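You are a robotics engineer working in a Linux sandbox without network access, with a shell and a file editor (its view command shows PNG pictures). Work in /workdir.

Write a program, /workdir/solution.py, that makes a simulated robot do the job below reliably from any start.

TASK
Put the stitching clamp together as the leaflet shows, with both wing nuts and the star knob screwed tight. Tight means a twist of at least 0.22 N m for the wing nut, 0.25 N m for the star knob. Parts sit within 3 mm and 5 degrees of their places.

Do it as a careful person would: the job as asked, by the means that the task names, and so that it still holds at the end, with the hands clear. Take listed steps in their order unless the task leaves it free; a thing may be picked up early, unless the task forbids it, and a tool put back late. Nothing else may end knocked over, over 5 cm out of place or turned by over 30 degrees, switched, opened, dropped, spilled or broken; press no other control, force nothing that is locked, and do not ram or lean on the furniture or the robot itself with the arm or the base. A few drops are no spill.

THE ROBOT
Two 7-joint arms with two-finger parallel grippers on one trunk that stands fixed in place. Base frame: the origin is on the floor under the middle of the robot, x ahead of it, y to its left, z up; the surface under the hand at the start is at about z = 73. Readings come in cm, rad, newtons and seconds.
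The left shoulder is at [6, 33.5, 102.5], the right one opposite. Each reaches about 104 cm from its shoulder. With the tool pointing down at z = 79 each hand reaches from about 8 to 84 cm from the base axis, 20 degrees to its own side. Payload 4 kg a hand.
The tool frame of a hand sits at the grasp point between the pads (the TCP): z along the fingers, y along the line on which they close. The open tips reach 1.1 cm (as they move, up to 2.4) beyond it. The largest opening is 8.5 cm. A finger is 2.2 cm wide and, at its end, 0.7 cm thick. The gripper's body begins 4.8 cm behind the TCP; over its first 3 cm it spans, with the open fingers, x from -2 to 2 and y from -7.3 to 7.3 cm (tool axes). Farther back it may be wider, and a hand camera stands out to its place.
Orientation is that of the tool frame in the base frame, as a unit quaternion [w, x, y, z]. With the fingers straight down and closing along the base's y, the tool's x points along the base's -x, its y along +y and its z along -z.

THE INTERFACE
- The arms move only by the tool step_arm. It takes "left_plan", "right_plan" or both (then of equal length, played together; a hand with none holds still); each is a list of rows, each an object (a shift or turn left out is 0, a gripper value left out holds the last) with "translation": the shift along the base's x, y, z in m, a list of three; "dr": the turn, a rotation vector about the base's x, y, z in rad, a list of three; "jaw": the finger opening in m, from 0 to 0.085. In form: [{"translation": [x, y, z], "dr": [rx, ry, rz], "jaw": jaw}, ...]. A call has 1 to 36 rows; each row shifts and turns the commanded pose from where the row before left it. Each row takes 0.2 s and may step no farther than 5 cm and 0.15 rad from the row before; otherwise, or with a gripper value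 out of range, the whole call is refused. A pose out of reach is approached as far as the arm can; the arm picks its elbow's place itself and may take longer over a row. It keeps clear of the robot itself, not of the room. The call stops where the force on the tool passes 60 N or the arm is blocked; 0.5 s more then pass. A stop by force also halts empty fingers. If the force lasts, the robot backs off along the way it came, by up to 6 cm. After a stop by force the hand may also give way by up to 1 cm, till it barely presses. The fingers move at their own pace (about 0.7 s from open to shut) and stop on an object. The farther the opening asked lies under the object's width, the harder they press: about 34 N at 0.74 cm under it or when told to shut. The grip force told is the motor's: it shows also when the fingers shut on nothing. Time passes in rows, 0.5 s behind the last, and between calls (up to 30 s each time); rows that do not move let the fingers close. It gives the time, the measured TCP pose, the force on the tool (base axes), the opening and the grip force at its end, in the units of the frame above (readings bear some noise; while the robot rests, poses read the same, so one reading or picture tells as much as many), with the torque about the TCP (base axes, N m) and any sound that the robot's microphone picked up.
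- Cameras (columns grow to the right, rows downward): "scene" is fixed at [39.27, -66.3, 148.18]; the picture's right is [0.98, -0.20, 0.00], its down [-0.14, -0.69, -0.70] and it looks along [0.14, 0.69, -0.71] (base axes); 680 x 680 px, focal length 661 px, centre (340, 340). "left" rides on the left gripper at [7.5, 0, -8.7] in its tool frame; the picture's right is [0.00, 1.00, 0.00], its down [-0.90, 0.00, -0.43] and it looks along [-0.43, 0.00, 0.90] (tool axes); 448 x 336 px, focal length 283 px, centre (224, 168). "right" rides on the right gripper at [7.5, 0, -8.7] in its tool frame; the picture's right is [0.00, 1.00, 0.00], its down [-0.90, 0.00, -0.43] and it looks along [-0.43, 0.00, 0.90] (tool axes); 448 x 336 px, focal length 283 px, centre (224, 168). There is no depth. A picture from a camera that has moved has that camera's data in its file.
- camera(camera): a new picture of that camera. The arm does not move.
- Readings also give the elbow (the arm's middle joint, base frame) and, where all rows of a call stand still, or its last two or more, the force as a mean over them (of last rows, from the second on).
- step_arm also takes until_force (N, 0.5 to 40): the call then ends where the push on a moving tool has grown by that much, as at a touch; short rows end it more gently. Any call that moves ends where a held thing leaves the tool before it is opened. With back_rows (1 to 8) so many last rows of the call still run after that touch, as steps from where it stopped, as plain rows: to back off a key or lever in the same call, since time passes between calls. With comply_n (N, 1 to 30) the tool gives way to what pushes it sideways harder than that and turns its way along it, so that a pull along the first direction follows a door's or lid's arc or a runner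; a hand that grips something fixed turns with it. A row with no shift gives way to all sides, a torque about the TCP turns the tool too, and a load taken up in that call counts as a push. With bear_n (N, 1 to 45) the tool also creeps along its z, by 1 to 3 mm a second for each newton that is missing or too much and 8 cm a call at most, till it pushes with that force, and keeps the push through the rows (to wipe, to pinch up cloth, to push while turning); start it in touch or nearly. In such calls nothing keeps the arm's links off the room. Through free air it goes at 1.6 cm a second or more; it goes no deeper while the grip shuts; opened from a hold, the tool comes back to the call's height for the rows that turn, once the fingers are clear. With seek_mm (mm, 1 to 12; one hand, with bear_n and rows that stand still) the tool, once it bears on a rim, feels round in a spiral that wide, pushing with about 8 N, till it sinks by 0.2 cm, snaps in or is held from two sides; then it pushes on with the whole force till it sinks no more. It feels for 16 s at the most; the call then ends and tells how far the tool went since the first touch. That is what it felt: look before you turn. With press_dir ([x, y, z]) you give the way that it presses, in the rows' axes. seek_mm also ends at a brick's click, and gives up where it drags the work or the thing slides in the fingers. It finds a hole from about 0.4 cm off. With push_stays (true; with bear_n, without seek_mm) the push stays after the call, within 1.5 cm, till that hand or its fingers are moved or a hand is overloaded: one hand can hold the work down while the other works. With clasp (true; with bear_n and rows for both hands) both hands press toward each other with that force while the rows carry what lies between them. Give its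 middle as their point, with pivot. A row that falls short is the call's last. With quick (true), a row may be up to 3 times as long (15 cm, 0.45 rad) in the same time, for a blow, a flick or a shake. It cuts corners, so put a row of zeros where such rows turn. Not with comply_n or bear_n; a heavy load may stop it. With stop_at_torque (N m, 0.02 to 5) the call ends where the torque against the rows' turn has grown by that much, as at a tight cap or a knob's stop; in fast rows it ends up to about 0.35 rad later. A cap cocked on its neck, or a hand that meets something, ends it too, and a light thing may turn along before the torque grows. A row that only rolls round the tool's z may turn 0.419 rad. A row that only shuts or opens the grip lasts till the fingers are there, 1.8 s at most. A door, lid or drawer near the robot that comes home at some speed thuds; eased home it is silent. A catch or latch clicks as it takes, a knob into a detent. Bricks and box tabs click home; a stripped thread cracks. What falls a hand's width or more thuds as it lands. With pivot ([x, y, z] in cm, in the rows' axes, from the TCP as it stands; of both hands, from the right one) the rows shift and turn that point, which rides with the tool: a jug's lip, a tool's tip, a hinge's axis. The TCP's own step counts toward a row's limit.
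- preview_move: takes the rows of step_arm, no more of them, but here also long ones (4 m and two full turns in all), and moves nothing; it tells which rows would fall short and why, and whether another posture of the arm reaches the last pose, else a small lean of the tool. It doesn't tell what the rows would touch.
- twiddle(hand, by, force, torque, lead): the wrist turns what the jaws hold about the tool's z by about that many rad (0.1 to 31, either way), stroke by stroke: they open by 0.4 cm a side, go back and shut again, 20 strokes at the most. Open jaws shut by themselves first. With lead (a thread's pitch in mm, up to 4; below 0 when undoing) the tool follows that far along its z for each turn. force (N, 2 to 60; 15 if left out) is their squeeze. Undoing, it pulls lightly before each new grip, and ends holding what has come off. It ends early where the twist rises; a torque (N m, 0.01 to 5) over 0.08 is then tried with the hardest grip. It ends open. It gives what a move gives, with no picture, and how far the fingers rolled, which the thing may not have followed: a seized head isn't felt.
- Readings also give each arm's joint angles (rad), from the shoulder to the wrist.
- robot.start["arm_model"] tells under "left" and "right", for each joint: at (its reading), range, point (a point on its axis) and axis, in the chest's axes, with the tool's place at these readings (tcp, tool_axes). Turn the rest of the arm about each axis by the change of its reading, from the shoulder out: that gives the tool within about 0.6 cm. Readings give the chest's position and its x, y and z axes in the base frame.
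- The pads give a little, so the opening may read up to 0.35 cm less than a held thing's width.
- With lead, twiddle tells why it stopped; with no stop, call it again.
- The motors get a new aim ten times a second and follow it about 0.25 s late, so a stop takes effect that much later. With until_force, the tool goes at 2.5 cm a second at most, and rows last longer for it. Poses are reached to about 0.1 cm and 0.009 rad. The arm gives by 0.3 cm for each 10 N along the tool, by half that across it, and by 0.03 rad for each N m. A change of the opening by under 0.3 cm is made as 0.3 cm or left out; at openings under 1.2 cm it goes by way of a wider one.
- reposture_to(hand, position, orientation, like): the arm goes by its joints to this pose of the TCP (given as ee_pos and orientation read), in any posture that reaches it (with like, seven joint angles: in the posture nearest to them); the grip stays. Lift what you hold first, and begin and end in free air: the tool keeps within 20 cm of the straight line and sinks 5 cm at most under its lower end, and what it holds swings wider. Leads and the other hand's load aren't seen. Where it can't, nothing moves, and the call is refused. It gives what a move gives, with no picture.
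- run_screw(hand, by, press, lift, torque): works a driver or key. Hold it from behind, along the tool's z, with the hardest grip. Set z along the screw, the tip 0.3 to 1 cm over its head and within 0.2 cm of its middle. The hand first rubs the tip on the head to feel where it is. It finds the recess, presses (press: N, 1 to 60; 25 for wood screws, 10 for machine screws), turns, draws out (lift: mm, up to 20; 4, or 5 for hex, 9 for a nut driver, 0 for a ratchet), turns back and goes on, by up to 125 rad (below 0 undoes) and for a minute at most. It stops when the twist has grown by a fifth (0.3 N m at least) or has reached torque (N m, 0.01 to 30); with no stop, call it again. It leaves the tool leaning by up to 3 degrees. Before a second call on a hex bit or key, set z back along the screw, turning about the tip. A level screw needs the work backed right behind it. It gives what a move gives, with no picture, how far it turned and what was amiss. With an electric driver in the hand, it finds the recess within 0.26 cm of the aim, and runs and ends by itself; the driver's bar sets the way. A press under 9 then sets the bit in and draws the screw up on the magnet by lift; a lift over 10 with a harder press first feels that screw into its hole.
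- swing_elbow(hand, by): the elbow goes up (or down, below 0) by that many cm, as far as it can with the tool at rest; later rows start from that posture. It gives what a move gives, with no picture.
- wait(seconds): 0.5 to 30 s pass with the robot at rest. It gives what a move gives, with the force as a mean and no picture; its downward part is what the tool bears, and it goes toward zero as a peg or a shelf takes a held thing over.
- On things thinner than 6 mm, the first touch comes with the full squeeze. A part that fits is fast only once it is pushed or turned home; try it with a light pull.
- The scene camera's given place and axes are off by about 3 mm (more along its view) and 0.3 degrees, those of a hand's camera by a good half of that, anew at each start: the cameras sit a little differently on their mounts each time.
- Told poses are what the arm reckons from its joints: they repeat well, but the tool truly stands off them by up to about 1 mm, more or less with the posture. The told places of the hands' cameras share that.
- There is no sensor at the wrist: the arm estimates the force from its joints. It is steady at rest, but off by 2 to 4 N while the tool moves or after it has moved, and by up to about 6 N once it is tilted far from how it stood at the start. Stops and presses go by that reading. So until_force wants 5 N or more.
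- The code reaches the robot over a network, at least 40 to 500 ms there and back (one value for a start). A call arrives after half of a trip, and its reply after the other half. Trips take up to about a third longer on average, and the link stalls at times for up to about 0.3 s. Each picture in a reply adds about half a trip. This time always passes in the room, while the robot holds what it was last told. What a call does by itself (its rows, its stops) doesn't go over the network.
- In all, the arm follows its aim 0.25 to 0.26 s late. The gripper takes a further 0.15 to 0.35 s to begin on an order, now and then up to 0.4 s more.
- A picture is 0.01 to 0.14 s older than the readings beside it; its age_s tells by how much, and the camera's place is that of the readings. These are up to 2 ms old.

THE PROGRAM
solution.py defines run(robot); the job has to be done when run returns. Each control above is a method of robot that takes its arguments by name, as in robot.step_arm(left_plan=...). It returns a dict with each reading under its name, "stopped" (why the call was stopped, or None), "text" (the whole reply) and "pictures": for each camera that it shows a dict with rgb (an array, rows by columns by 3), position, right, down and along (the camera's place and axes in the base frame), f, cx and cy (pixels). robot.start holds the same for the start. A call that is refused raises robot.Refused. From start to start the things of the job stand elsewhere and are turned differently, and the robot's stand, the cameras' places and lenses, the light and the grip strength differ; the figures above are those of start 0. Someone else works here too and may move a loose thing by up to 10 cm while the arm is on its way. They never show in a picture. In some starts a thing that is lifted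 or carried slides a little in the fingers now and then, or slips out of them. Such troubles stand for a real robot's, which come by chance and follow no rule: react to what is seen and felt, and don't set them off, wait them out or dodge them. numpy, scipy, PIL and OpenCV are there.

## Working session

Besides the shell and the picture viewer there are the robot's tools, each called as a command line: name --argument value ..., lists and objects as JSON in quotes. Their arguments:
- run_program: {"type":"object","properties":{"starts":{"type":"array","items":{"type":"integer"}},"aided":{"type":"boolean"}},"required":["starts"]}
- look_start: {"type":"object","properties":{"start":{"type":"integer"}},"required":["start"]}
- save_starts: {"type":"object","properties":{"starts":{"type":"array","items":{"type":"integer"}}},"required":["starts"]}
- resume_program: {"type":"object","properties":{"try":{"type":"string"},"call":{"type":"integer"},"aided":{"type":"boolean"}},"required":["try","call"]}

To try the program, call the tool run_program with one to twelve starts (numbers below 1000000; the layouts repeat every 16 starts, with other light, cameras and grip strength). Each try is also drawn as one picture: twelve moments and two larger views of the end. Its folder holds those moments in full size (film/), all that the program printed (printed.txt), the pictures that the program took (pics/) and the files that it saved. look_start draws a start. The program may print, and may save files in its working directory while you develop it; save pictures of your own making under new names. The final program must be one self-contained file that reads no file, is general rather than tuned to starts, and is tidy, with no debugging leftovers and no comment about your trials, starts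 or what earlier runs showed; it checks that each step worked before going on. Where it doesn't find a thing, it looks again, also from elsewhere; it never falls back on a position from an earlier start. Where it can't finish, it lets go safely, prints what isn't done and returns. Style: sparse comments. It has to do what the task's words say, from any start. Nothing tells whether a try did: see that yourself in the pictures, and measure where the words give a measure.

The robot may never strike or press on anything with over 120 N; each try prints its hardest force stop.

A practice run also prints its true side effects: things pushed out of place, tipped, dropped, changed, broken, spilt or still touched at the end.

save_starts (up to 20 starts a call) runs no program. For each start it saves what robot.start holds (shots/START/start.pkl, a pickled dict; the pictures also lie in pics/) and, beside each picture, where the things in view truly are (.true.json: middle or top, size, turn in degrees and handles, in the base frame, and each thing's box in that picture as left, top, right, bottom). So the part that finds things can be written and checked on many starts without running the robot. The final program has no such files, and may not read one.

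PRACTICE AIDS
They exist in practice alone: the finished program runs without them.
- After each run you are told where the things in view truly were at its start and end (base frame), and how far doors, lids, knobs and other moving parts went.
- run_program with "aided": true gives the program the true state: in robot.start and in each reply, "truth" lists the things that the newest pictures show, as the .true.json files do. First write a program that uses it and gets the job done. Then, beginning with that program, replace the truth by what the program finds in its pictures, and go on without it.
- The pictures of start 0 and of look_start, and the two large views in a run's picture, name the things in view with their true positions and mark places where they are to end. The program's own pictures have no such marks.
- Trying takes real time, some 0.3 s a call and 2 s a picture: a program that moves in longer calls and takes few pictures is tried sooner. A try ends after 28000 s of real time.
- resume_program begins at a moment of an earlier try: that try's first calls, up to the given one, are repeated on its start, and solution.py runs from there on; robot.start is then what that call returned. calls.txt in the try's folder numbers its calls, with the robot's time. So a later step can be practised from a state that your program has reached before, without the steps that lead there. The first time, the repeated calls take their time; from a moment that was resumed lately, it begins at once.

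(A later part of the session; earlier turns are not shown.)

```bash
cd /workdir; dev/brief.sh 020_start0 020_start1 020_start9 | cut -c1-520
```

```text
== 020_start0
 jaw pad 0: i0.76 way(1.7,l,p0.25,0) ll0.81 INJECT
     TROUBLE the jaw pad slipped out of the fingers
84.1 jaw pad 1: b0.93 S[-0.01 -0.08 -0.35 y-0.1 t0.3] 0.67 i0.87 way(1.7,r,p0.0,0) ll0.92 b0.9 d0.29 L0.08 b0.88 S[0.05 0.04 0.05 y-0.0 t0.9] 0.85
173.8 spacer 0: i0.78 way(6.2,l,p0.25,0) ll0.85 i0.71 way(1.7,l,p0.0,0) ll0.78 b0.85 d0.54 L-0.06 b0.73 S[0.05 0.01 -0.06 y-0.4 t0.6] 0.7
255.7 shim 0: i0.79 way(1.5,l,p0.0,0) ll0.93 b0.75 d0.57 L0.61 b0.78 S[0.02 0.02 0.04 y0.1 t0.4] 0.82
299.8 spring 0: i0.7 way(1.8,r,p0.0,0) ll0.67 INJECT
     TROUBLE the spring slipped out of the fingers
329.8 spring 1: b0.84 S[-0.11 0.10 -0.00 y0.0 t0.0] 0.19 i0.71 way(2.1,r,p0.0,0) ll0.69 b0.74 d0.55 L0.07 b0.86 S[0.07 -0.03 -0.44 y-0.0 t0.2] 0.7
     TROUBLE the spring doesn't sit on its place
425.6 spring 2: b0.84 S[0.06 0.01 -0.44 y-0.1 t0.2] 0.66 EX [ 63.3 -14.3 74.5] [(spring, [62.62 -13.78 74.50 y-0.1 t0.0], 0.33, 0.3)] EX [ 51.3 -12.5 74.5] [(spring, [49.09 -12.12 75.56 y-19.1 t80.4], 0.39, 0.5)] EX [60.8 -2.3 76.3] [(spring, [60.55 -2.13 76.43 y-0.5 t0.9], 0.65, 5.9)] i0.61 id0.61t0.9 way(2.8,r,p0.0,0) ll0.64 b0.73 d0.53 L0.19 b0.81 S[0.05 0.11 -0.22 y-0.0 t0.5] 0.66
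     TROUBLE the spring doesn't sit on its place
551.2 spring 3: b0.84 S[-0.01 0.09 0.05 y-0.0 t0.7] 0.66
598.3 drilled jaw 0: i0.94 way(1.3,l,p0.0,0) ll0.95 b0.74 d0.58 L0.04 b0.76 S[0.06 0.11 0.20 y0.1 t0.1] 0.89
646.8 washer 0: i0.92 way(2.4,r,p0.25,0) ll0.9
     TROUBLE the fingers didn't close on the washer
670.0 washer 1: b0.66 S[0.05 -0.06 -0.10 y-0.0 t0.0] 0.19 EX [ 42.9 -32.6 74.5] [(washer, [44.46 -31.22 74.50 y0.2 t0.0], 0.25, -0.5)] EX [37.9 19.3 74.5] [(washer, [37.44 19.50 73.00 y0.2 t0.0], 0.18, -1.3)] EX [52.6 -3.2 74.5] [(washer, [51.62 -3.14 75.30 y-0.3 t0.0], 0.36, 0.3)] EX [55.6 33.9 74.5] [(washer, [55.14 33.38 74.70 y-1.5 t28.4], 0.29, -0.0)] EX [55.5 24.9 74.5] [(washer, [55.50 25.53 75.16 y-2.2 t20.9], 0.24, -0.6)] EX [62.4 16.5 81.4] [(washer, [62.16 14.76 75.38 y5.7 t39.4], 0.3, 0.0)] EX [58.4 16.
851.2 washer 0: EX [52.6 -3.4 74.5] [(washer, [51.82 -3.04 74.94 y-0.0 t32.5], 0.37, 0.3)] EX [37.6 19.5 74.5] [(washer, [37.53 20.62 73.50 y-9.4 t43.0], 0.18, -1.2)] EX [ 43.7 -32.1 74.5] [(washer, [44.37 -31.17 74.50 y0.2 t0.0], 0.26, -0.5)] EX [55.6 33.9 74.5] [(washer, [55.14 33.46 74.82 y-0.0 t31.8], 0.23, -0.6)] EX [ 70.9 -31.8 74.5] [(washer, [71.73 -30.33 73.65 y9.0 t43.6], 0.38, 0.5)] EX [62.4 16.9 76.3] [(washer, [61.63 18.81 76.26 y0.3 t0.0], 0.23, -0.8)] i0.93 way(2.1,l,p0.0,0) ll0.87 INJECT
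     TROUBLE the washer slipped out of the fingers
1005.7 washer 1: b0.7 S[-0.00 -0.02 0.05 y-0.0 t0.0] 0.17 i0.84 way(3.6,l,p0.25,0) ll0.85 b0.67 d0.13 c0.22 L0.07 b0.63 S[-0.02 -0.03 -0.03 y-0.0 t0.2] 0.76
1104.5 washer 0:
     TROUBLE no camera can be brought near
1104.5 washer 1: b0.8 S[-0.07 -0.03 -0.03 y0.0 t0.0] 0.18
     TROUBLE no camera can be brought near
1151.8 washer 2: b0.8 S[-0.09 -0.05 -0.03 y-0.0 t0.0] 0.17 EX [ 63.3 -14. 74.5] [(washer, [62.55 -12.23 75.30 y-0.2 t0.0], 0.15, -0.4)] EX [53.1 -3.7 74.5] [(washer, [51.64 -3.22 75.30 y-0.1 t0.0], 0.34, 0.2)] EX [ 78.9 -31.4 74.5] [(washer, [79.36 -31.55 73.00 y-0.1 t0.0], 0.29, -0.1)] EX [55.9 34.1 74.5] [(washer, [55.12 33.39 74.68 y0.4 t28.3], 0.28, -0.2)] EX [55.8 24.6 74.5] [(washer, [55.47 25.52 75.04 y-0.1 t1.0], 0.28, -0.3)] EX [62.6 20.3 74.5] [(washer, [61.51 19.14 75.30 y0.1 t0.0], 0.17, -0.3)] EX [ 43.
     TROUBLE the washer isn't found
1275.5 washer 3: b0.8 S[-0.04 -0.07 -0.03 y0.0 t0.0] 0.15 EX [ 43.2 -32.4 74.5] [(washer, [44.45 -31.25 74.50 y-0.1 t0.0], 0.26, -0.5)] EX [52.8 -3. 74.5] [(washer, [51.48 -3.40 74.97 y1.4 t14.7], 0.28, -0.1)] EX [ 59.3 -14.8 74.5] [(washer, [59.79 -14.08 74.50 y-0.0 t0.0], 0.33, 0.2)] EX [63.4 16.8 74.5] [(washer, [61.89 14.97 75.30 y0.0 t0.0], 0.11, -0.3)] EX [58.5 16.6 76.3] [(washer, [58.23 15.22 76.64 y9.1 t39.0], 0.35, 0.2)] EX [ 58.8 -14.1 79.8] [(washer, [59.78 -13.74 75.08 y-1.4 t42.5], 0.26, -0.1)] EX [58
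     TROUBLE the washer isn't found
1403.4 washer 4: b0.8 S[-0.04 -0.08 -0.03 y0.0 t0.0] 0.17 EX [55.8 24.6 74.5] [(washer, [55.57 25.46 75.30 y0.4 t0.0], 0.25, -0.6)] EX [63.7 16.3 74.5] [(washer, [61.85 14.94 75.30 y-0.2 t0.0], 0.13, -0.2)] EX [62.3 17.4 76.3] [(washer, [61.87 19.02 75.37 y-6.6 t36.9], 0.24, -0.1)] EX [62.3 19.7 76.3] [(washer, [61.58 18.82 76.26 y-0.5 t0.0], 0.21, -0.9)] EX [ 63.6 -14. 74.5] [(washer, [61.97 -12.97 75.30 y-0.0 t0.0], 0.09, -0.1)] EX [ 78.7 -31.7 74.5] [(washer, [79.37 -31.58 73.00 y-0.1 t0.0], 0.32, 0.3)]
     TROUBLE the washer isn't found
1519.1 washer 5: b0.8 S[-0.07 -0.05 -0.02 y-0.0 t0.0] 0.17
     TROUBLE no camera can be brought near
     END 7 real 2193
== 020_start1
 jaw pad 0: EX [ 52.8 -33.3 74.5] [(star knob, [53.81 -32.50 73.53 y37.3 t47.1], 0.72, 7.3)] EX [35.3 -2.3 74.5] [(spring, [35.49 -2.30 74.50 y-4.0 t0.0], 0.71, 7.4)] i0.86 way(1.1,l,p0.0,0) ll0.75 b0.85 d0.52 L-0.16 b0.77 S[0.05 0.03 -0.14 y0.2 t0.7] 0.72
127.9 spacer 0: i0.63 id0.66t1.7 way(1.8,l,p0.0,0) ll0.48 b0.8 d0.56 L-0.13 b0.7 S[0.05 -0.01 -0.05 y-0.4 t0.7] 0.71
181.3 shim 0: i0.81 way(1.3,l,p0.0,0) ll0.81 b0.71 d0.57 L0.31 b0.78 S[-0.06 -0.04 -0.01 y-0.3 t1.2] 0.81
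231.2 spring 0: i0.52 id0.54t0.7 way(1.8,r,p0.0,0) ll0.66 INJECT
     TROUBLE the spring slipped out of the fingers
268.5 spring 1: b0.78 S[-0.04 0.07 5.27 y0.0 t0.3] 0.23 EX [48.1 -2.7 74.5] [(spring, [47.67 -2.46 74.50 y-1.7 t0.0], 0.69, 6.8)] i0.7 way(2.4,r,p0.0,0) ll0.63 b0.77 d0.55 L0.08 b0.83 S[0.01 0.04 -0.30 y0.0 t0.4] 0.65
     TROUBLE the spring doesn't sit on its place
383.4 spring 2: b0.78 S[0.03 0.06 -0.06 y0.0 t0.3] 0.63
442.0 drilled jaw 0: i0.89 way(1.2,l,p0.0,0) ll0.87 b0.72 d0.58 L-0.26 b0.72 S[-0.07 0.03 0.12 y0.4 t0.6] 0.81
494.2 washer 0: i0.79 way(1.9,l,p0.0,0) ll0.66 INJECT
     TROUBLE the washer slipped out of the fingers
521.1 washer 1: b0.79 S[0.15 -0.02 1.02 y0.0 t0.0] 0.16 i0.92 way(2.1,r,p0.25,0) ll0.94 !stopped in row 5 (right hand): the held thing left the tool;
     TROUBLE the washer slipped out of the fingers
607.2 washer 2: b0.79 S[-0.02 -0.08 -0.01 y-0.0 t0.0] 0.16 EX [ 36.6 -18.5 74.5] [(washer, [37.30 -18.32 74.84 y2.5 t17.4], 0.79, 5.4)] EX [48.3 11.3 74.5] [(washer, [48.06 11.26 74.50 y0.2 t0.0], 0.76, 4.2)] i0.7t18.8 way(6.9,l,p0.75,0) ll0.85
     TROUBLE the fingers didn't close on the washer
707.5 washer 3: b0.8 S[0.01 -0.04 0.01 y0.0 t0.0] 0.17 i0.84 way(4.4,r,p0.25,0) ll0.93
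     TROUBLE the fingers didn't close on the washer
798.6 washer 4: b0.79 S[-0.08 -0.07 -0.15 y-0.0 t0.0] 0.17 i0.77 DRAG[-7.8 -4.5  0. ] i0.03 id0.72t0.0 DRAG[-5.4 -4.5  0. ] i0.07 id0.82t0.0 way(4.5,l,p0.25,0) ll0.7
     TROUBLE the fingers didn't close on the washer
920.7 washer 5: b0.81 S[-0.08 -0.08 -0.02 y0.0 t0.0] 0.15 i0.89 way(4.5,l,p0.25,0) ll0.74
     TROUBLE the fingers didn't close on the washer
     END 5 real 1461
== 020_start9
 jaw pad 0: i0.91 way(0.9,l,p0.0,0) ll0.92 b0.89 d0.26 L0.1 b0.79 S[-0.09 -0.01 0.02 y0.1 t0.8] 0.78
107.4 spacer 0: i0.74 way(1.5,l,p0.0,0) ll0.75 b0.85 d0.51 L0.65 b0.81 S[0.03 -0.02 -0.05 y-0.1 t0.4] 0.8
150.5 shim 0: i0.85 way(1.3,l,p0.0,0) ll0.9 INJECT
     TROUBLE the shim slipped out of the fingers
180.8 shim 1: b0.81 S[0.03 -0.07 -0.46 y-0.3 t0.4] 0.81 i0.91 DRAG[0.5 3.  0. ] i0.53 id0.93t0.1 DRAG[1.2 6.9 0. ] i0.45 id0.89t0.1 DRAG[1.4 7.9 0. ] i0.49 id0.89t0.1 way(3.6,l,p0.25,0) ll0.87 b0.81 d0.59 L-0.07 b0.73 S[-0.02 -0.04 0.02 y0.1 t0.4] 0.87
344.5 spring 0: i0.71 way(1.7,r,p0.0,0) ll0.68 INJECT
     TROUBLE the spring slipped out of the fingers
374.8 spring 1: b0.84 S[-0.16 0.04 4.92 y0.0 t0.1] 0.29 EX [48.5 -6. 74.5] [(spring, [48.30 -5.79 74.50 y1.7 t0.0], 0.7, 7.1)] i0.71 way(3.2,r,p0.0,0) ll0.74 b0.86 d0.57 L0.04 b0.88 S[0.10 0.03 -0.00 y0.1 t0.7] 0.69
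487.6 drilled jaw 0: i0.89 way(1.3,r,p0.0,0) ll0.93 b0.82 d0.6 L0.07 b0.7 S[0.03 0.01 -0.01 y0.4 t0.8] 0.8
529.0 washer 0: i0.83 way(1.9,r,p-0.25,0) ll0.71
     TROUBLE the fingers didn't close on the washer
547.6 washer 1: b0.79 S[0.01 0.08 -0.11 y0.0 t0.0] 0.21 EX [ 23.7 -44.2 74.5] [(washer, [24.66 -43.22 74.50 y0.1 t0.0], 0.32, 0.2)] EX [44. 8.3 74.5] [(washer, [44.77 6.73 75.30 y0.0 t0.0], 0.0, -0.0)] EX [ 33.5 -15.5 74.5] [(washer, [33.03 -15.84 74.91 y3.8 t32.3], 0.38, 0.4)] EX [ 46.2 -22.5 74.5] [(washer, [44.41 -21.20 74.50 y-0.0 t0.0], 0.0, -0.0)] EX [37. 21.5 74.5] [(washer, [37.05 20.92 74.50 y0.1 t0.0], 0.26, -0.4)] EX [37. 12.5 74.5] [(washer, [36.86 13.21 75.39 y0.8 t23.9], 0.22, -0.8)] EX [23.3 23.6 74.
705.2 washer 0: EX [44. 8.3 74.5] [(washer, [44.88 7.27 74.50 y-0.1 t0.0], 0.25, -0.1)] EX [ 33.7 -15.7 74.5] [(washer, [32.52 -15.62 75.30 y0.2 t0.0], 0.42, 0.6)] EX [49.5 7. 74.5] [(washer, [48.42 6.84 75.48 y-0.2 t32.7], 0.27, -0.2)] EX [37.3 12.3 74.5] [(washer, [37.07 13.09 74.79 y-6.5 t25.9], 0.24, -0.6)] EX [37. 21.5 74.5] [(washer, [37.08 20.96 75.30 y-0.2 t0.0], 0.23, -0.8)] EX [23.5 23.6 74.5] [(washer, [22.93 21.52 73.71 y7.5 t38.5], 0.32, 0.1)] EX [ 46.5 -21.2 74.5] [(washer, [44.71 -21.38 75.30 y-0.0 t
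     TROUBLE the washer slipped out of the fingers
849.9 washer 1: b0.78 S[0.06 0.07 -0.10 y-0.0 t0.0] 0.19 EX [44. 8.3 74.5] [(washer, [45.78 6.52 74.50 y0.0 t0.0], 0.04, -0.1)] EX [37.2 12.3 74.5] [(washer, [37.10 13.04 74.75 y-3.7 t24.3], 0.26, -0.4)] EX [ 46.2 -22.5 74.5] [(washer, [44.39 -20.95 74.50 y0.0 t0.0], 0.0, -0.0)] EX [ 33.5 -15.5 74.5] [(washer, [32.76 -15.70 74.85 y-0.1 t23.2], 0.4, 0.5)] EX [37. 21.5 74.5] [(washer, [37.06 20.91 74.50 y0.2 t0.0], 0.26, -0.4)] EX [49. 7. 74.5] [(washer, [47.05 7.53 75.30 y0.4 t0.0], 0.18, -0.3)] EX [23.5 23.5 74.5] 
     TROUBLE the washer has been moved
983.9 washer 2: b0.78 S[0.06 0.06 -0.05 y-0.0 t0.0] 0.19 EX [ 23.2 -44.2 74.5] [(washer, [23.45 -44.49 73.51 y-9.2 t31.3], 0.33, 0.1)] EX [44. 8.3 74.5] [(washer, [45.76 6.95 75.30 y-0.0 t0.0], 0.04, -0.1)] EX [37.3 21.5 74.5] [(washer, [37.13 21.05 75.26 y9.0 t26.9], 0.22, -0.8)] EX [48.5 7.8 74.5] [(washer, [47.61 6.78 75.28 y-0.6 t40.0], 0.26, -0.1)] EX [37.3 12.3 74.5] [(washer, [36.99 13.36 74.50 y0.3 t0.0], 0.26, -0.5)] EX [ 46. -22.5 74.5] [(washer, [44.43 -20.92 74.50 y0.0 t0.0], 0.0, -0.0)] i0.95 way(3.2,r
1159.6 washer 0: EX [44. 8.3 74.5] [(washer, [44.54 6.55 75.30 y-0.0 t0.0], 0.03, -0.1)] EX [ 34. -15.5 74.5] [(washer, [32.82 -15.74 75.11 y3.8 t42.2], 0.41, 0.5)] EX [ 46.5 -21.2 74.5] [(washer, [44.57 -20.71 74.50 y0.0 t0.0], 0.0, -0.0)] EX [37. 21.5 74.5] [(washer, [37.03 20.92 74.83 y0.4 t12.6], 0.24, -0.6)] EX [37. 12.5 74.5] [(washer, [36.98 13.11 74.85 y5.0 t21.0], 0.24, -0.7)] EX [49. 7. 74.5] [(washer, [47.02 6.84 75.30 y-0.1 t0.0], 0.14, -0.2)] EX [34. 0.5 74.5] [(washer, [32.89 0.25 74.94 y1.8 t28.4], 0
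     TROUBLE the washer isn't found
1271.4 washer 1: b0.79 S[0.10 -0.00 -0.03 y0.0 t0.0] 0.17 EX [44. 8.2 74.5] [(washer, [43.90 6.52 75.30 y0.0 t0.0], 0.05, -0.3)] EX [37. 12.5 74.5] [(washer, [37.03 13.14 74.82 y3.0 t22.4], 0.25, -0.5)] EX [33.7 0.3 74.5] [(washer, [32.65 -0.08 75.30 y-0.2 t0.0], 0.36, 0.3)] EX [ 33.4 -15.5 74.5] [(washer, [32.86 -15.49 75.30 y0.1 t0.0], 0.38, 0.4)] EX [ 46.4 -21.3 74.5] [(washer, [44.78 -21.31 75.30 y0.0 t0.0], 0.12, -0.2)] EX [37. 21.5 74.5] [(washer, [36.96 20.90 75.30 y-0.0 t0.0], 0.27, -0.3)] EX [23.5 23.5 74.
     TROUBLE the washer isn't found
1382.5 washer 2: b0.76 S[0.05 0.01 -0.16 y-0.0 t0.0] 0.2 EX [23.2 23.3 74.5] [(washer, [24.75 22.35 74.50 y-0.2 t0.0], 0.3, 0.0)] EX [37.5 21.8 74.5] [(washer, [36.95 21.05 74.84 y-7.5 t23.7], 0.22, -0.8)] EX [43.7 8.3 74.5] [(washer, [45.04 6.90 75.30 y0.0 t0.0], 0.06, -0.2)] EX [48.5 7.8 74.5] [(washer, [46.98 6.13 75.30 y0.1 t0.0], 0.1, -0.2)] EX [37. 12.5 74.5] [(washer, [37.04 13.19 74.81 y2.4 t16.6], 0.25, -0.6)] EX [ 33.7 -15.5 74.5] [(washer, [32.59 -15.51 75.31 y-4.5 t33.9], 0.33, 0.1)] EX [51.2 23.3 74.5]
     TROUBLE the washer isn't found
1508.0 washer 3: b0.79 S[0.09 -0.01 -0.02 y-0.0 t0.0] 0.16 EX [44. 8.3 74.5] [(washer, [45.77 6.88 74.50 y-0.0 t0.0], 0.08, -0.2)] EX [ 33.7 -15.9 74.5] [(washer, [32.95 -15.71 75.19 y-3.6 t36.4], 0.38, 0.4)] EX [36.8 12.3 74.5] [(washer, [36.84 13.22 75.45 y0.3 t23.4], 0.24, -0.7)] EX [23.5 23.6 74.5] [(washer, [24.77 22.33 74.50 y0.3 t0.0], 0.3, 0.0)] EX [ 23.6 -44.2 74.5] [(washer, [24.68 -43.16 74.50 y0.4 t0.0], 0.32, 0.2)] EX [37.3 21.6 74.5] [(washer, [36.99 20.89 75.30 y-0.2 t0.0], 0.27, -0.4)] EX [50.2 8.8 
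     TROUBLE the washer isn't found
1626.1 washer 4: b0.8 S[0.05 0.08 -0.07 y0.0 t0.0] 0.19 EX [43.7 8.3 74.5] [(washer, [45.06 7.96 74.92 y1.1 t15.8], 0.34, 0.2)] EX [37. 12.5 74.5] [(washer, [37.06 13.14 74.94 y2.9 t22.0], 0.25, -0.5)] EX [48.2 8. 74.5] [(washer, [47.00 6.16 75.30 y0.4 t0.0], 0.11, -0.2)] EX [47.6 7.8 79.8] [(washer, [47.00 7.42 75.14 y-1.4 t40.9], 0.38, 0.3)] EX [37. 21.5 74.5] [(washer, [37.00 20.94 74.50 y-0.3 t0.0], 0.25, -0.6)] EX [ 33.7 -15.5 74.5] [(washer, [32.41 -15.39 75.05 y0.2 t21.3], 0.33, 0.1)] EX [33.5 0.3 74.5] [(wa
     TROUBLE the washer isn't found
1737.2 washer 5: b0.77 S[0.04 0.06 -0.15 y-0.0 t0.0] 0.2 EX [44. 8.3 74.5] [(washer, [45.79 6.42 74.50 y-0.0 t0.0], 0.0, -0.0)] EX [37. 12.5 74.5] [(washer, [37.09 13.15 75.06 y3.9 t23.4], 0.25, -0.6)] EX [49.2 7. 74.5] [(washer, [50.29 8.19 74.50 y-0.6 t0.0], 0.25, -0.6)] EX [33.7 0.3 74.5] [(washer, [32.72 -0.33 74.86 y10.7 t37.6], 0.32, 0.1)] EX [ 33.5 -15.5 74.5] [(washer, [32.84 -15.22 74.93 y-6.3 t38.2], 0.42, 0.5)] EX [ 47. -20.2 74.5] [(washer, [44.93 -21.17 75.30 y0.1 t0.0], 0.13, -0.3)] EX [37. 21.5 74.5]
     TROUBLE the washer isn't found
     END 7 real 2615
```

```bash
cd /workdir; for n in 0 9 11 1; do echo == $n; grep -B9 "didn't close on the washer" runs/020_start$n/log.txt | cut -c1-250; done
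```

```text
== 0
  inspect washer [47.52 -24.84 75.29 y-0.3 t0.0] 0.92
    preview right every row is in reach
  way washer 2.4 right pitch 0.25 Grip(yaw=0, width=2.35, tips=-0.25, spare=0.1, cost=0, along=0, skew=0, pitches=(-3.0, -2.75, -2.5, -2.25, -2.0, -1.75, -1.5, -1.25, -1.0, -0.75, -0.5, -0.25, 0.0, 0.25, 0.5, 0.75, 1.0, 1.25, 1.5, 1.75, 2.0, 2.25, 2.
      665.7 r n8 [ 46.47 -24.77  80.61] e[0.04 0.07 0.05] roll 0.09/-0.39 q6 0.21/0.21 ez139 w4.28 0.0 F[ 0.7 -1.2 -0.4] Tz-0.04   
      view 120
  last look [47.53 -24.85 75.29 y0.0 t0.0] 0.9 74
      667.1 r n2 [ 46.93 -24.74  78.64] e[0.   0.11 0.02] roll 0.11/-0.39 q6 0.15/0.16 ez138 w4.28 0.0 F[ 0.3 -0.7  0.2] Tz-0.17   
      668.4 r n3 [ 47.19 -24.76  77.68] e[0.   0.09 0.09] roll 0.11/-0.39 q6 0.13/0.14 ez137 w4.28 0.0 F[ 0.8 -0.2  1. ] Tz-0.14 {'until_force': 10}  
      670.0 r n2 [ 47.18 -24.88  78.21] e[-0.01 -0.03  0.62] roll 0.10/-0.41 q6 0.14/0.16 ez137 w0.56 32.5 F[-3.  -1.9 12.2] Tz-0.38   
TROUBLE the fingers didn't close on the washer 
== 9
  inspect washer [27.96 -42.37 75.30 y0.2 t0.0] 0.83
    preview right every row is in reach
  way washer 1.9 right pitch -0.25 Grip(yaw=0, width=2.35, tips=-0.25, spare=0.1, cost=0, along=0, skew=0, pitches=(-3.0, -2.75, -2.5, -2.25, -2.0, -1.75, -1.5, -1.25, -1.0, -0.75, -0.5, -0.25, 0.0, 0.25, 0.5, 0.75, 1.0, 1.25, 1.5, 1.75, 2.0, 2.25, 2
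      543.0 r n6 [ 28.93 -41.94  80.59] e[ 0.02 -0.11  0.03] roll -0.06/0.41 q6 0.74/0.58 ez138 w4.35 0.0 F[-0.6  0.6  1.2] Tz0.01   
      view 91
  last look [27.99 -42.38 75.30 y0.0 t0.0] 0.71 68
      544.5 r n2 [ 28.58 -42.1   78.68] e[ 0.07 -0.02  0.05] roll -0.12/0.36 q6 0.67/0.50 ez137 w4.35 0.0 F[ 0.7 -0.7  0.8] Tz0.09   
      545.8 r n3 [ 28.36 -42.31  77.65] e[ 0.07 -0.1   0.05] roll -0.15/0.34 q6 0.64/0.45 ez136 w4.35 0.0 F[-0.1 -0.2  1.4] Tz0.13 {'until_force': 10}  
      547.6 r n2 [ 28.4  -41.9   78.25] e[0.11 0.31 0.65] roll -0.12/0.39 q6 0.66/0.48 ez137 w0.44 40.5 F[-1.6  8.6 19.7] Tz0.09   
TROUBLE the fingers didn't close on the washer 
== 11
  way washer 6.4 right pitch -0.25 Grip(yaw=0, width=2.35, tips=0, spare=0.2, cost=1.5, along=0.65, skew=0, pitches=(-0.25,), slack=0) 4.3 [46.52 -13.80 81.45 y90.9 t0.0]
      741.5 r n11 [41.2  -2.15 79.96] e[-0.03 -0.07  0.02] roll 1.19/1.90 q6 1.07/0.44 ez127 w4.32 0.1 F[1.1 1.  1.2] Tz0.02   
      view 142
  last look [41.64 -2.08 74.51 y0.0 t0.0] 0.87 68
      742.7 r n2 [41.71 -2.09 78.04] e[-0.01 -0.01  0.03] roll 1.17/1.90 q6 1.04/0.40 ez126 w4.32 0.1 F[0.5 1.3 0.3] Tz-0.04   
      743.8 r n2 [42.04 -2.15 77.14] e[ 0.09 -0.07  0.02] roll 1.16/1.91 q6 1.03/0.38 ez125 w4.32 0.0 F[-0.1  0.9  1.2] Tz0.05 {'until_force': 10}  
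      745.2 r n2 [42.03 -2.15 77.14] e[ 0.08 -0.07  0.02] roll 1.16/1.91 q6 1.03/0.38 ez125 w3.04 0.1 F[-0.3  0.9  1.2] Tz0.05   
      746.9 r n10 [42.03 -2.13 77.06] e[ 0.08 -0.05  0.54] roll 1.16/1.91 q6 1.03/0.38 ez125 w3.04 0.0 F[0.5 0.8 1.4] Tz0.0 {'until_force': 5} stopped in row 6 (right hand): the force on the tool changed by as much as  
      748.5 r n2 [42.02 -2.03 77.27] e[-0.01  0.1   0.21] roll 1.16/1.91 q6 1.03/0.38 ez125 w0.0 22.3 F[0.  2.1 5.5] Tz0.06   
TROUBLE the fingers didn't close on the washer 
== 1
  inspect washer [37.32 -18.25 74.91 y2.9 t18.8] 0.7
    preview left every row is in reach
  way washer 6.9 left pitch 0.75 Grip(yaw=0, width=2.35, tips=-0.25, spare=0.1, cost=0, along=0, skew=0, pitches=(-3.0, -2.75, -2.5, -2.25, -2.0, -1.75, -1.5, -1.25, -1.0, -0.75, -0.5, -0.25, 0.0, 0.25, 0.5, 0.75, 1.0, 1.25, 1.5, 1.75, 2.0, 2.25, 2.5
      702.4 l n12 [ 37.54 -16.62  80.62] e[ 0.06 -0.03  0.05] roll -0.29/-1.36 q6 0.50/0.51 ez128 w4.32 0.2 F[0.2 1.6 1.6] Tz0.04   
      view 118
  last look [37.35 -18.26 74.91 y85.5 t19.1] 0.85 75
      704.0 l n2 [ 37.4  -17.47  78.84] e[ 0.02 -0.04  0.1 ] roll -0.25/-1.32 q6 0.44/0.46 ez127 w4.32 0.1 F[-0.1  1.2  0.6] Tz-0.03   
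      705.6 l n3 [ 37.34 -18.07  77.31] e[-0.    0.01  0.04] roll -0.24/-1.32 q6 0.42/0.43 ez126 w4.32 0.0 F[ 0.3  1.8 -0.2] Tz0.07 {'until_force': 10}  
      707.5 l n2 [ 37.35 -18.06  77.33] e[0.01 0.02 0.06] roll -0.24/-1.32 q6 0.42/0.44 ez126 w0.0 24.5 F[ 0.2  1.5 -0.1] Tz0.08   
TROUBLE the fingers didn't close on the washer 
--
  way washer 4.4 right pitch 0.25 Grip(yaw=0, width=2.35, tips=0, spare=0.2, cost=1.5, along=-0.65, skew=0, pitches=(0.25,), slack=0) 4.3 [52.01 15.54 81.40 y29.3 t0.0]
      789.9 r n10 [ 37.05 -18.92  79.96] e[-0.03  0.06  0.02] roll 0.96/1.16 q6 0.13/0.22 ez140 w4.28 0.0 F[-1.3  0.1 -0.9] Tz0.15   
      view 132
  last look [37.29 -18.66 74.50 y-0.0 t0.0] 0.93 74
      791.6 r n2 [ 37.35 -18.57  78.05] e[0.02 0.02 0.05] roll 0.96/1.16 q6 0.06/0.19 ez138 w4.28 0.1 F[-1.2  0.7  0.1] Tz0.24   
      793.0 r n2 [ 37.47 -18.37  77.15] e[0.03 0.02 0.03] roll 0.96/1.15 q6 0.02/0.17 ez137 w4.28 0.0 F[-0.3 -0.8 -0.8] Tz-0.02 {'until_force': 10}  
      794.5 r n2 [ 37.47 -18.37  77.17] e[0.03 0.02 0.05] roll 0.96/1.15 q6 0.02/0.17 ez137 w2.96 0.0 F[-0.3 -0.7 -0.9] Tz-0.02   
      796.7 r n10 [ 37.5  -18.38  77.04] e[0.06 0.01 0.52] roll 0.96/1.15 q6 0.02/0.17 ez137 w2.96 0.0 F[-1.  -0.7  0. ] Tz0.21 {'until_force': 5} stopped in row 6 (right hand): the force on the tool changed by as much as  
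      798.6 r n2 [ 37.28 -18.39  77.61] e[-0.22 -0.01  0.57] roll 0.97/1.19 q6 0.03/0.19 ez138 w0.0 26.0 F[-5.  -1.3 15.6] Tz0.21   
TROUBLE the fingers didn't close on the washer 
--
  way washer 4.5 left pitch 0.25 Grip(yaw=0, width=2.35, tips=0, spare=0.2, cost=1.5, along=-0.65, skew=0, pitches=(0.25,), slack=0) 4.3 [52.03 15.57 81.39 y-90.7 t0.0]
      912.4 l n9 [46.35 10.22 79.93] e[ 0.04  0.06 -0.01] roll -0.03/0.94 q6 0.40/0.36 ez135 w4.28 0.1 F[ 1.2 -0.4  0.6] Tz-0.07   
      view 152
  last look [46.74 10.16 74.50 y-0.0 t0.0] 0.7 75
      914.1 l n2 [46.87 10.18 77.95] e[ 0.05  0.02 -0.05] roll -0.06/0.93 q6 0.35/0.31 ez134 w4.28 0.0 F[1.  1.5 0.1] Tz0.05   
      915.4 l n2 [47.05 10.19 77.02] e[ 0.    0.03 -0.1 ] roll -0.07/0.93 q6 0.32/0.30 ez134 w4.28 0.1 F[1.8 1.6 1.3] Tz-0.05 {'until_force': 10}  
      917.0 l n2 [47.04 10.19 77.03] e[-0.01  0.03 -0.09] roll -0.07/0.93 q6 0.32/0.29 ez134 w3.0 0.0 F[2.  1.6 1.3] Tz-0.07   
      918.9 l n10 [47.04 10.18 76.98] e[-0.01  0.02  0.46] roll -0.07/0.93 q6 0.32/0.30 ez134 w2.96 0.0 F[1.7 2.2 1.9] Tz-0.06 {'until_force': 5} stopped in row 5 (left hand): the force on the tool changed by as much as w 
      920.7 l n2 [47.08 10.13 77.16] e[ 0.04 -0.05  0.18] roll -0.07/0.93 q6 0.33/0.30 ez134 w0.0 25.7 F[0.  3.  4.6] Tz-0.15   
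TROUBLE the fingers didn't close on the washer 
--
  way washer 4.5 left pitch 0.25 Grip(yaw=0, width=2.35, tips=0, spare=0.2, cost=1.5, along=-0.65, skew=0, pitches=(0.25,), slack=0) 4.3 [52.02 15.55 81.38 y-90.6 t0.0]
      995.9 l n6 [46.43 10.03 80.07] e[ 0.02 -0.01  0.13] roll 0.01/0.93 q6 0.38/0.36 ez135 w4.32 0.1 F[0.9 1.  1.1] Tz0.09   
      view 166
  last look [46.82 10.05 74.49 y-0.0 t0.0] 0.74 75
      997.5 l n2 [46.89 10.04 78.04] e[-0.02 -0.01  0.04] roll -0.02/0.93 q6 0.33/0.31 ez134 w4.32 0.1 F[ 1.6  0.2 -0.3] Tz0.25   
      998.9 l n2 [47.14 10.03 77.15] e[ 0.01 -0.02  0.03] roll -0.04/0.92 q6 0.31/0.29 ez134 w4.32 0.0 F[0.7 1.2 0.7] Tz0.11 {'until_force': 10}  
      1000.5 l n2 [47.13 10.03 77.15] e[-0.   -0.02  0.03] roll -0.04/0.92 q6 0.31/0.29 ez134 w3.04 0.0 F[0.6 1.2 0.8] Tz0.09   
      1002.7 l n10 [47.14 10.03 76.97] e[ 0.01 -0.02  0.45] roll -0.04/0.93 q6 0.30/0.29 ez134 w3.04 0.3 F[-0.1  0.5  1.4] Tz0.13 {'until_force': 5} stopped in row 7 (left hand): the force on the tool changed by as much as w 
      1004.5 l n2 [47.16  9.99 77.16] e[ 0.02 -0.04  0.19] roll -0.04/0.92 q6 0.31/0.29 ez134 w0.0 22.1 F[-1.3  1.2  3.8] Tz0.0   
TROUBLE the fingers didn't close on the washer 
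```

```bash
cd /workdir; cat dev/e9.py | cut -c1-220; grep -h RESULT runs/016*/log.txt runs/017*/log.txt | cut -c1-150
```

```text
def down(p,yaw): return pose(p,turn(Z*yaw)@DOWN)
FLAT=[.3,.3,.3,.01,.01,.1]
def run(robot):
    H={}
    for n,(m,o,sh) in {'left': ([[-0.00131, -0.9027, -0.43026, 7.42058], [1.0, -0.00203, 0.00121, 0.05282], [-0.00197, -0.43026, 0.9027, -8.78493], [0.0, 0.0, 0.0, 1.0]], [0.1774, 0.0374, -0.095], [5.84, 33.51, 102.47]),
        h=H[n]=Hand.__new__(Hand); h.robot,h.name,h.side=robot,n,1 if n=='left' else -1
        h.read(robot.start); h.aim=h.tool; h.mount,h.camera_offset,h.shoulder=map(np.array,(m,o,sh))
    L,R=H['left'],H['right']; base=flat_pose(51.26,6.22,74.56,math.radians(-91))

    base=flat_pose(51.2,6.2,74.56,math.radians(-91.4))
    def tr():
        h.look(); log('TRUTH',[(t['name'][:6],t['centre'],t['yaw']) for t in h.last_look['truth'] if t['name'] in('wing nut','bolted clamp jaw','star knob') and t['centre'][2]>77])
    def roll(a,dz=0,step=.41):
        n=math.ceil(abs(a)/step); return [(Z*dz/n,Z*a/n)]*n
    def tail(): log('   TEXT',h.reply['text'][h.reply['text'].find('chest axes')+70:][:300])
    R.grip(4.6,0); R.shift(Z*6)
    Rt=turn(base[:3,1]*0.7*1)@turn(Z*yaw_of(base))@DOWN
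    log(Rt)
    hold=pose(carry(base,[13.5,0,6.6]),Rt)
    R.move(pose([*hold[:2,3],90],R.aim[:3,:3]),opening=7); R.move(shifted(hold,Z*6)); R.look(); R.move(hold,pace=1,until_force=10); R.grip(4.8)
    h=L; at=carry(base,[BOLTS[1],0,7.14+2.4+.6]); g=down(at,math.pi)
    h.move(shifted(g,Z*8),opening=4.6); tr(); h.home_in(shifted(g,Z*3)); h.move(shifted(g,Z*.02),pace=1,until_force=10); h.grip(0); tr()
    for k in range(3):
        if k: h.play([(*STILL,4.6)]+roll(math.pi)+[(*STILL,0)])
        ok=h.play(roll(-math.pi,-.05),stop_at_torque=.55)
        log('stroke',k,h.stopped,h.torque,h.heading(h.tool)[1])
    done=False
    for j in range(2):
        h.play([(*STILL,4.6)]+roll(math.pi)+[(*STILL,0)])
        for k in range(24):
            h.play(roll(-math.pi/24)+[STILL]); log('step',j,k,h.torque,h.force,round(math.degrees(h.heading(h.tool)[1]),1),round(h.heading(h.tool)[1]-h.heading(h.aim)[1],4),h.opening,h.stopped); tail()
            if k%3==0 or h.torque[2]>.3: tr()
            if abs(h.torque[2])>1.5 or h.opening>2.7 or h.stopped: done=True; break
        if done: break
    h.grip(4.6,2); log(h.torque); h.shift(Z*6); tr()
    log('real',time.time()-T0)
RESULT light z 0.3 w 1.87 2.12 OK
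RESULT bear10 z 0.29 w 0.0 0.0 no
RESULT bear25 z 0.26 w 0.0 0.0 no
RESULT bear10 light z 0.1 w 2.2 1.8 no
RESULT press.3 z 0.27 w 0.0 0.0 no
RESULT pitch.3 z 0.09 w 2.27 2.27 OK
RESULT roll.1 z 0.08 w 0.0 0.0 no
RESULT pitch 0 back 0 off 0 start 2.75 touch 0.06 up 0.00 rise 0.21 w 0.0 0.0 no 17
RESULT pitch 0 back 0 off 0 start 3.2 touch 0.08 up 0.00 rise 0.24 w 0.0 0.0 no 20
RESULT pitch 0 back 0.08 off 0 start 2.75 touch 0.06 up 0.10 rise 0.10 w 0.0 0.0 no 23
RESULT pitch 0 back 0.08 off 0 start 3.2 touch 0.05 up 0.14 rise 0.12 w 0.0 0.0 no 26
RESULT pitch 0.12 back 0 off 0.05 start 3.0 touch 0.06 up 0.00 rise 0.21 w 0.0 0.0 no 29
RESULT pitch 0.12 back 0 off 0.3 start 3.0 touch 0.06 up 0.00 rise 0.22 w 0.0 0.0 no 32
RESULT pitch 0.12 back 0 off 0.6 start 3.0 touch 0.06 up 0.00 rise 0.07 w 2.27 2.27 OK 35
RESULT pitch 0.12 back 0.08 off 0.05 start 3.0 touch 0.04 up 0.15 rise -0.01 w 2.24 2.24 OK 38
RESULT pitch 0.12 back 0.08 off 0.3 start 3.0 touch 0.06 up 0.12 rise 0.11 w 0.0 0.0 no 41
RESULT pitch 0.12 back 0.08 off 0.6 start 3.0 touch 0.08 up 0.10 rise 0.12 w 0.0 0.0 no 44
RESULT pitch 0.25 back 0 off 0.05 start 3.0 touch 0.09 up 0.00 rise 0.05 w 2.27 2.27 OK 47
RESULT pitch 0.25 back 0 off 0.3 start 3.0 touch 0.07 up 0.00 rise 0.05 w 2.27 2.27 OK 50
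RESULT pitch 0.25 back 0 off 0.6 start 3.0 touch 0.06 up 0.00 rise 0.05 w 2.24 2.24 OK 53
RESULT pitch 0.25 back 0.08 off 0.05 start 3.0 touch 0.07 up 0.13 rise 0.00 w 2.24 2.24 OK 56
RESULT pitch 0.25 back 0.08 off 0.3 start 3.0 touch 0.07 up 0.12 rise 0.04 w 0.0 0.0 no 59
RESULT pitch 0.25 back 0.08 off 0.6 start 3.0 touch 0.06 up 0.13 rise 0.09 w 0.0 0.0 no 65
RESULT pitch 0.5 back 0 off 0.05 start 3.0 touch 0.08 up 0.00 rise 0.18 w 0.0 0.0 no 68
RESULT pitch 0.5 back 0 off 0.3 start 3.0 touch 0.07 up 0.00 rise 0.05 w 2.27 2.27 OK 71
RESULT pitch 0.5 back 0 off 0.6 start 3.0 touch 0.06 up 0.00 rise 0.21 w 0.0 0.0 no 74
RESULT pitch 0.5 back 0.08 off 0.05 start 3.0 touch 0.07 up 0.09 rise 0.10 w 0.0 0.0 no 77
RESULT pitch 0.5 back 0.08 off 0.3 start 3.0 touch 0.06 up 0.09 rise 0.09 w 0.0 0.0 no 80
RESULT pitch 0.5 back 0.08 off 0.6 start 3.0 touch 0.07 up 0.09 rise 0.11 w 0.0 0.0 no 83
RESULT pitch 0 back 0 off 0 start 2.75 touch 0.04 up 0.00 rise 0.22 w 0.0 0.0 no 17
RESULT pitch 0 back 0 off 0 start 3.2 touch 0.05 up 0.00 rise 0.23 w 0.0 0.0 no 20
RESULT pitch 0 back 0.08 off 0 start 2.75 touch 0.04 up 0.10 rise 0.11 w 0.0 0.0 no 23
RESULT pitch 0 back 0.08 off 0 start 3.2 touch 0.05 up 0.09 rise 0.16 w 0.0 0.0 no 26
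RESULT pitch 0.12 back 0 off 0.05 start 3.0 touch 0.05 up 0.00 rise 0.18 w 0.0 0.0 no 29
RESULT pitch 0.12 back 0 off 0.3 start 3.0 touch 0.06 up 0.00 rise 0.09 w 2.27 2.27 OK 32
RESULT pitch 0.12 back 0 off 0.6 start 3.0 touch 0.04 up 0.00 rise 0.05 w 2.23 2.23 OK 35
RESULT pitch 0.12 back 0.08 off 0.05 start 3.0 touch 0.05 up 0.10 rise 0.01 w 2.2 2.2 OK 38
RESULT pitch 0.12 back 0.08 off 0.3 start 3.0 touch 0.05 up 0.09 rise 0.12 w 0.0 0.0 no 41
RESULT pitch 0.12 back 0.08 off 0.6 start 3.0 touch 0.06 up 0.09 rise 0.12 w 0.0 0.0 no 44
RESULT pitch 0.25 back 0 off 0.05 start 3.0 touch 0.05 up 0.00 rise 0.06 w 2.27 2.27 OK 47
RESULT pitch 0.25 back 0 off 0.3 start 3.0 touch 0.04 up 0.00 rise 0.05 w 2.27 2.27 OK 50
RESULT pitch 0.25 back 0 off 0.6 start 3.0 touch 0.04 up 0.00 rise 0.22 w 0.0 0.0 no 53
RESULT pitch 0.25 back 0.08 off 0.05 start 3.0 touch 0.02 up 0.13 rise 0.00 w 2.23 2.23 OK 56
RESULT pitch 0.25 back 0.08 off 0.3 start 3.0 touch 0.05 up 0.11 rise 0.00 w 2.2 2.2 OK 59
RESULT pitch 0.25 back 0.08 off 0.6 start 3.0 touch 0.06 up 0.10 rise 0.11 w 0.0 0.0 no 62
RESULT pitch 0.5 back 0 off 0.05 start 3.0 touch 0.05 up 0.00 rise 0.16 w 0.0 0.0 no 65
RESULT pitch 0.5 back 0 off 0.3 start 3.0 touch 0.04 up 0.00 rise 0.21 w 0.0 0.0 no 68
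RESULT pitch 0.5 back 0 off 0.6 start 3.0 touch 0.05 up 0.00 rise 0.19 w 0.0 0.0 no 71
RESULT pitch 0.5 back 0.08 off 0.05 start 3.0 touch 0.04 up 0.11 rise 0.04 w 0.0 0.0 no 74
RESULT pitch 0.5 back 0.08 off 0.3 start 3.0 touch 0.05 up 0.09 rise 0.08 w 0.0 0.0 no 77
RESULT pitch 0.5 back 0.08 off 0.6 start 3.0 touch 0.02 up 0.11 rise 0.13 w 0.0 0.0 no 80
RESULT pitch 0 back 0 off 0 start 2.75 touch 0.01 up 0.00 rise 0.22 w 0.0 0.0 no 17
RESULT pitch 0 back 0 off 0 start 3.2 touch 0.04 up 0.00 rise 0.23 w 0.0 0.0 no 20
RESULT pitch 0 back 0.08 off 0 start 2.75 touch 0.01 up 0.12 rise 0.11 w 0.0 0.0 no 23
RESULT pitch 0 back 0.08 off 0 start 3.2 touch 0.04 up 0.10 rise 0.14 w 0.0 0.0 no 26
RESULT pitch 0.12 back 0 off 0.05 start 3.0 touch 0.02 up 0.00 rise 0.18 w 0.0 0.0 no 29
RESULT pitch 0.12 back 0 off 0.3 start 3.0 touch 0.01 up 0.00 rise 0.09 w 2.24 2.24 OK 32
RESULT pitch 0.12 back 0 off 0.6 start 3.0 touch 0.01 up 0.00 rise 0.06 w 2.24 0.0 no 35
RESULT pitch 0.12 back 0.08 off 0.05 start 3.0 touch 0.02 up 0.11 rise 0.08 w 0.0 0.0 no 41
RESULT pitch 0.12 back 0.08 off 0.3 start 3.0 touch 0.02 up 0.10 rise 0.11 w 0.0 0.0 no 44
RESULT pitch 0.12 back 0.08 off 0.6 start 3.0 touch 0.02 up 0.09 rise 0.13 w 0.0 0.0 no 47
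RESULT pitch 0.25 back 0 off 0.05 start 3.0 touch 0.03 up 0.00 rise 0.05 w 2.28 2.28 OK 50
RESULT pitch 0.25 back 0 off 0.3 start 3.0 touch 0.03 up 0.00 rise 0.05 w 2.28 2.28 OK 53
RESULT pitch 0.25 back 0 off 0.6 start 3.0 touch 0.02 up 0.00 rise 0.05 w 2.21 0.0 no 56
RESULT pitch 0.25 back 0.08 off 0.05 start 3.0 touch 0.04 up 0.09 rise 0.08 w 0.0 0.0 no 59
RESULT pitch 0.25 back 0.08 off 0.3 start 3.0 touch 0.03 up 0.11 rise 0.10 w 0.0 0.0 no 62
RESULT pitch 0.25 back 0.08 off 0.6 start 3.0 touch 0.03 up 0.08 rise 0.13 w 0.0 0.0 no 65
RESULT pitch 0.5 back 0 off 0.05 start 3.0 touch 0.02 up 0.00 rise 0.04 w 2.28 2.28 OK 68
RESULT pitch 0.5 back 0 off 0.3 start 3.0 touch 0.03 up 0.00 rise 0.04 w 2.28 2.28 OK 71
RESULT pitch 0.5 back 0 off 0.6 start 3.0 touch 0.01 up 0.00 rise 0.23 w 0.0 0.0 no 74
RESULT pitch 0.5 back 0.08 off 0.05 start 3.0 touch 0.01 up 0.12 rise 0.12 w 0.0 0.0 no 77
RESULT pitch 0.5 back 0.08 off 0.3 start 3.0 touch 0.02 up 0.09 rise 0.13 w 0.0 0.0 no 80
RESULT pitch 0.5 back 0.08 off 0.6 start 3.0 touch 0.01 up 0.07 rise 0.13 w 0.0 0.0 no 83
```

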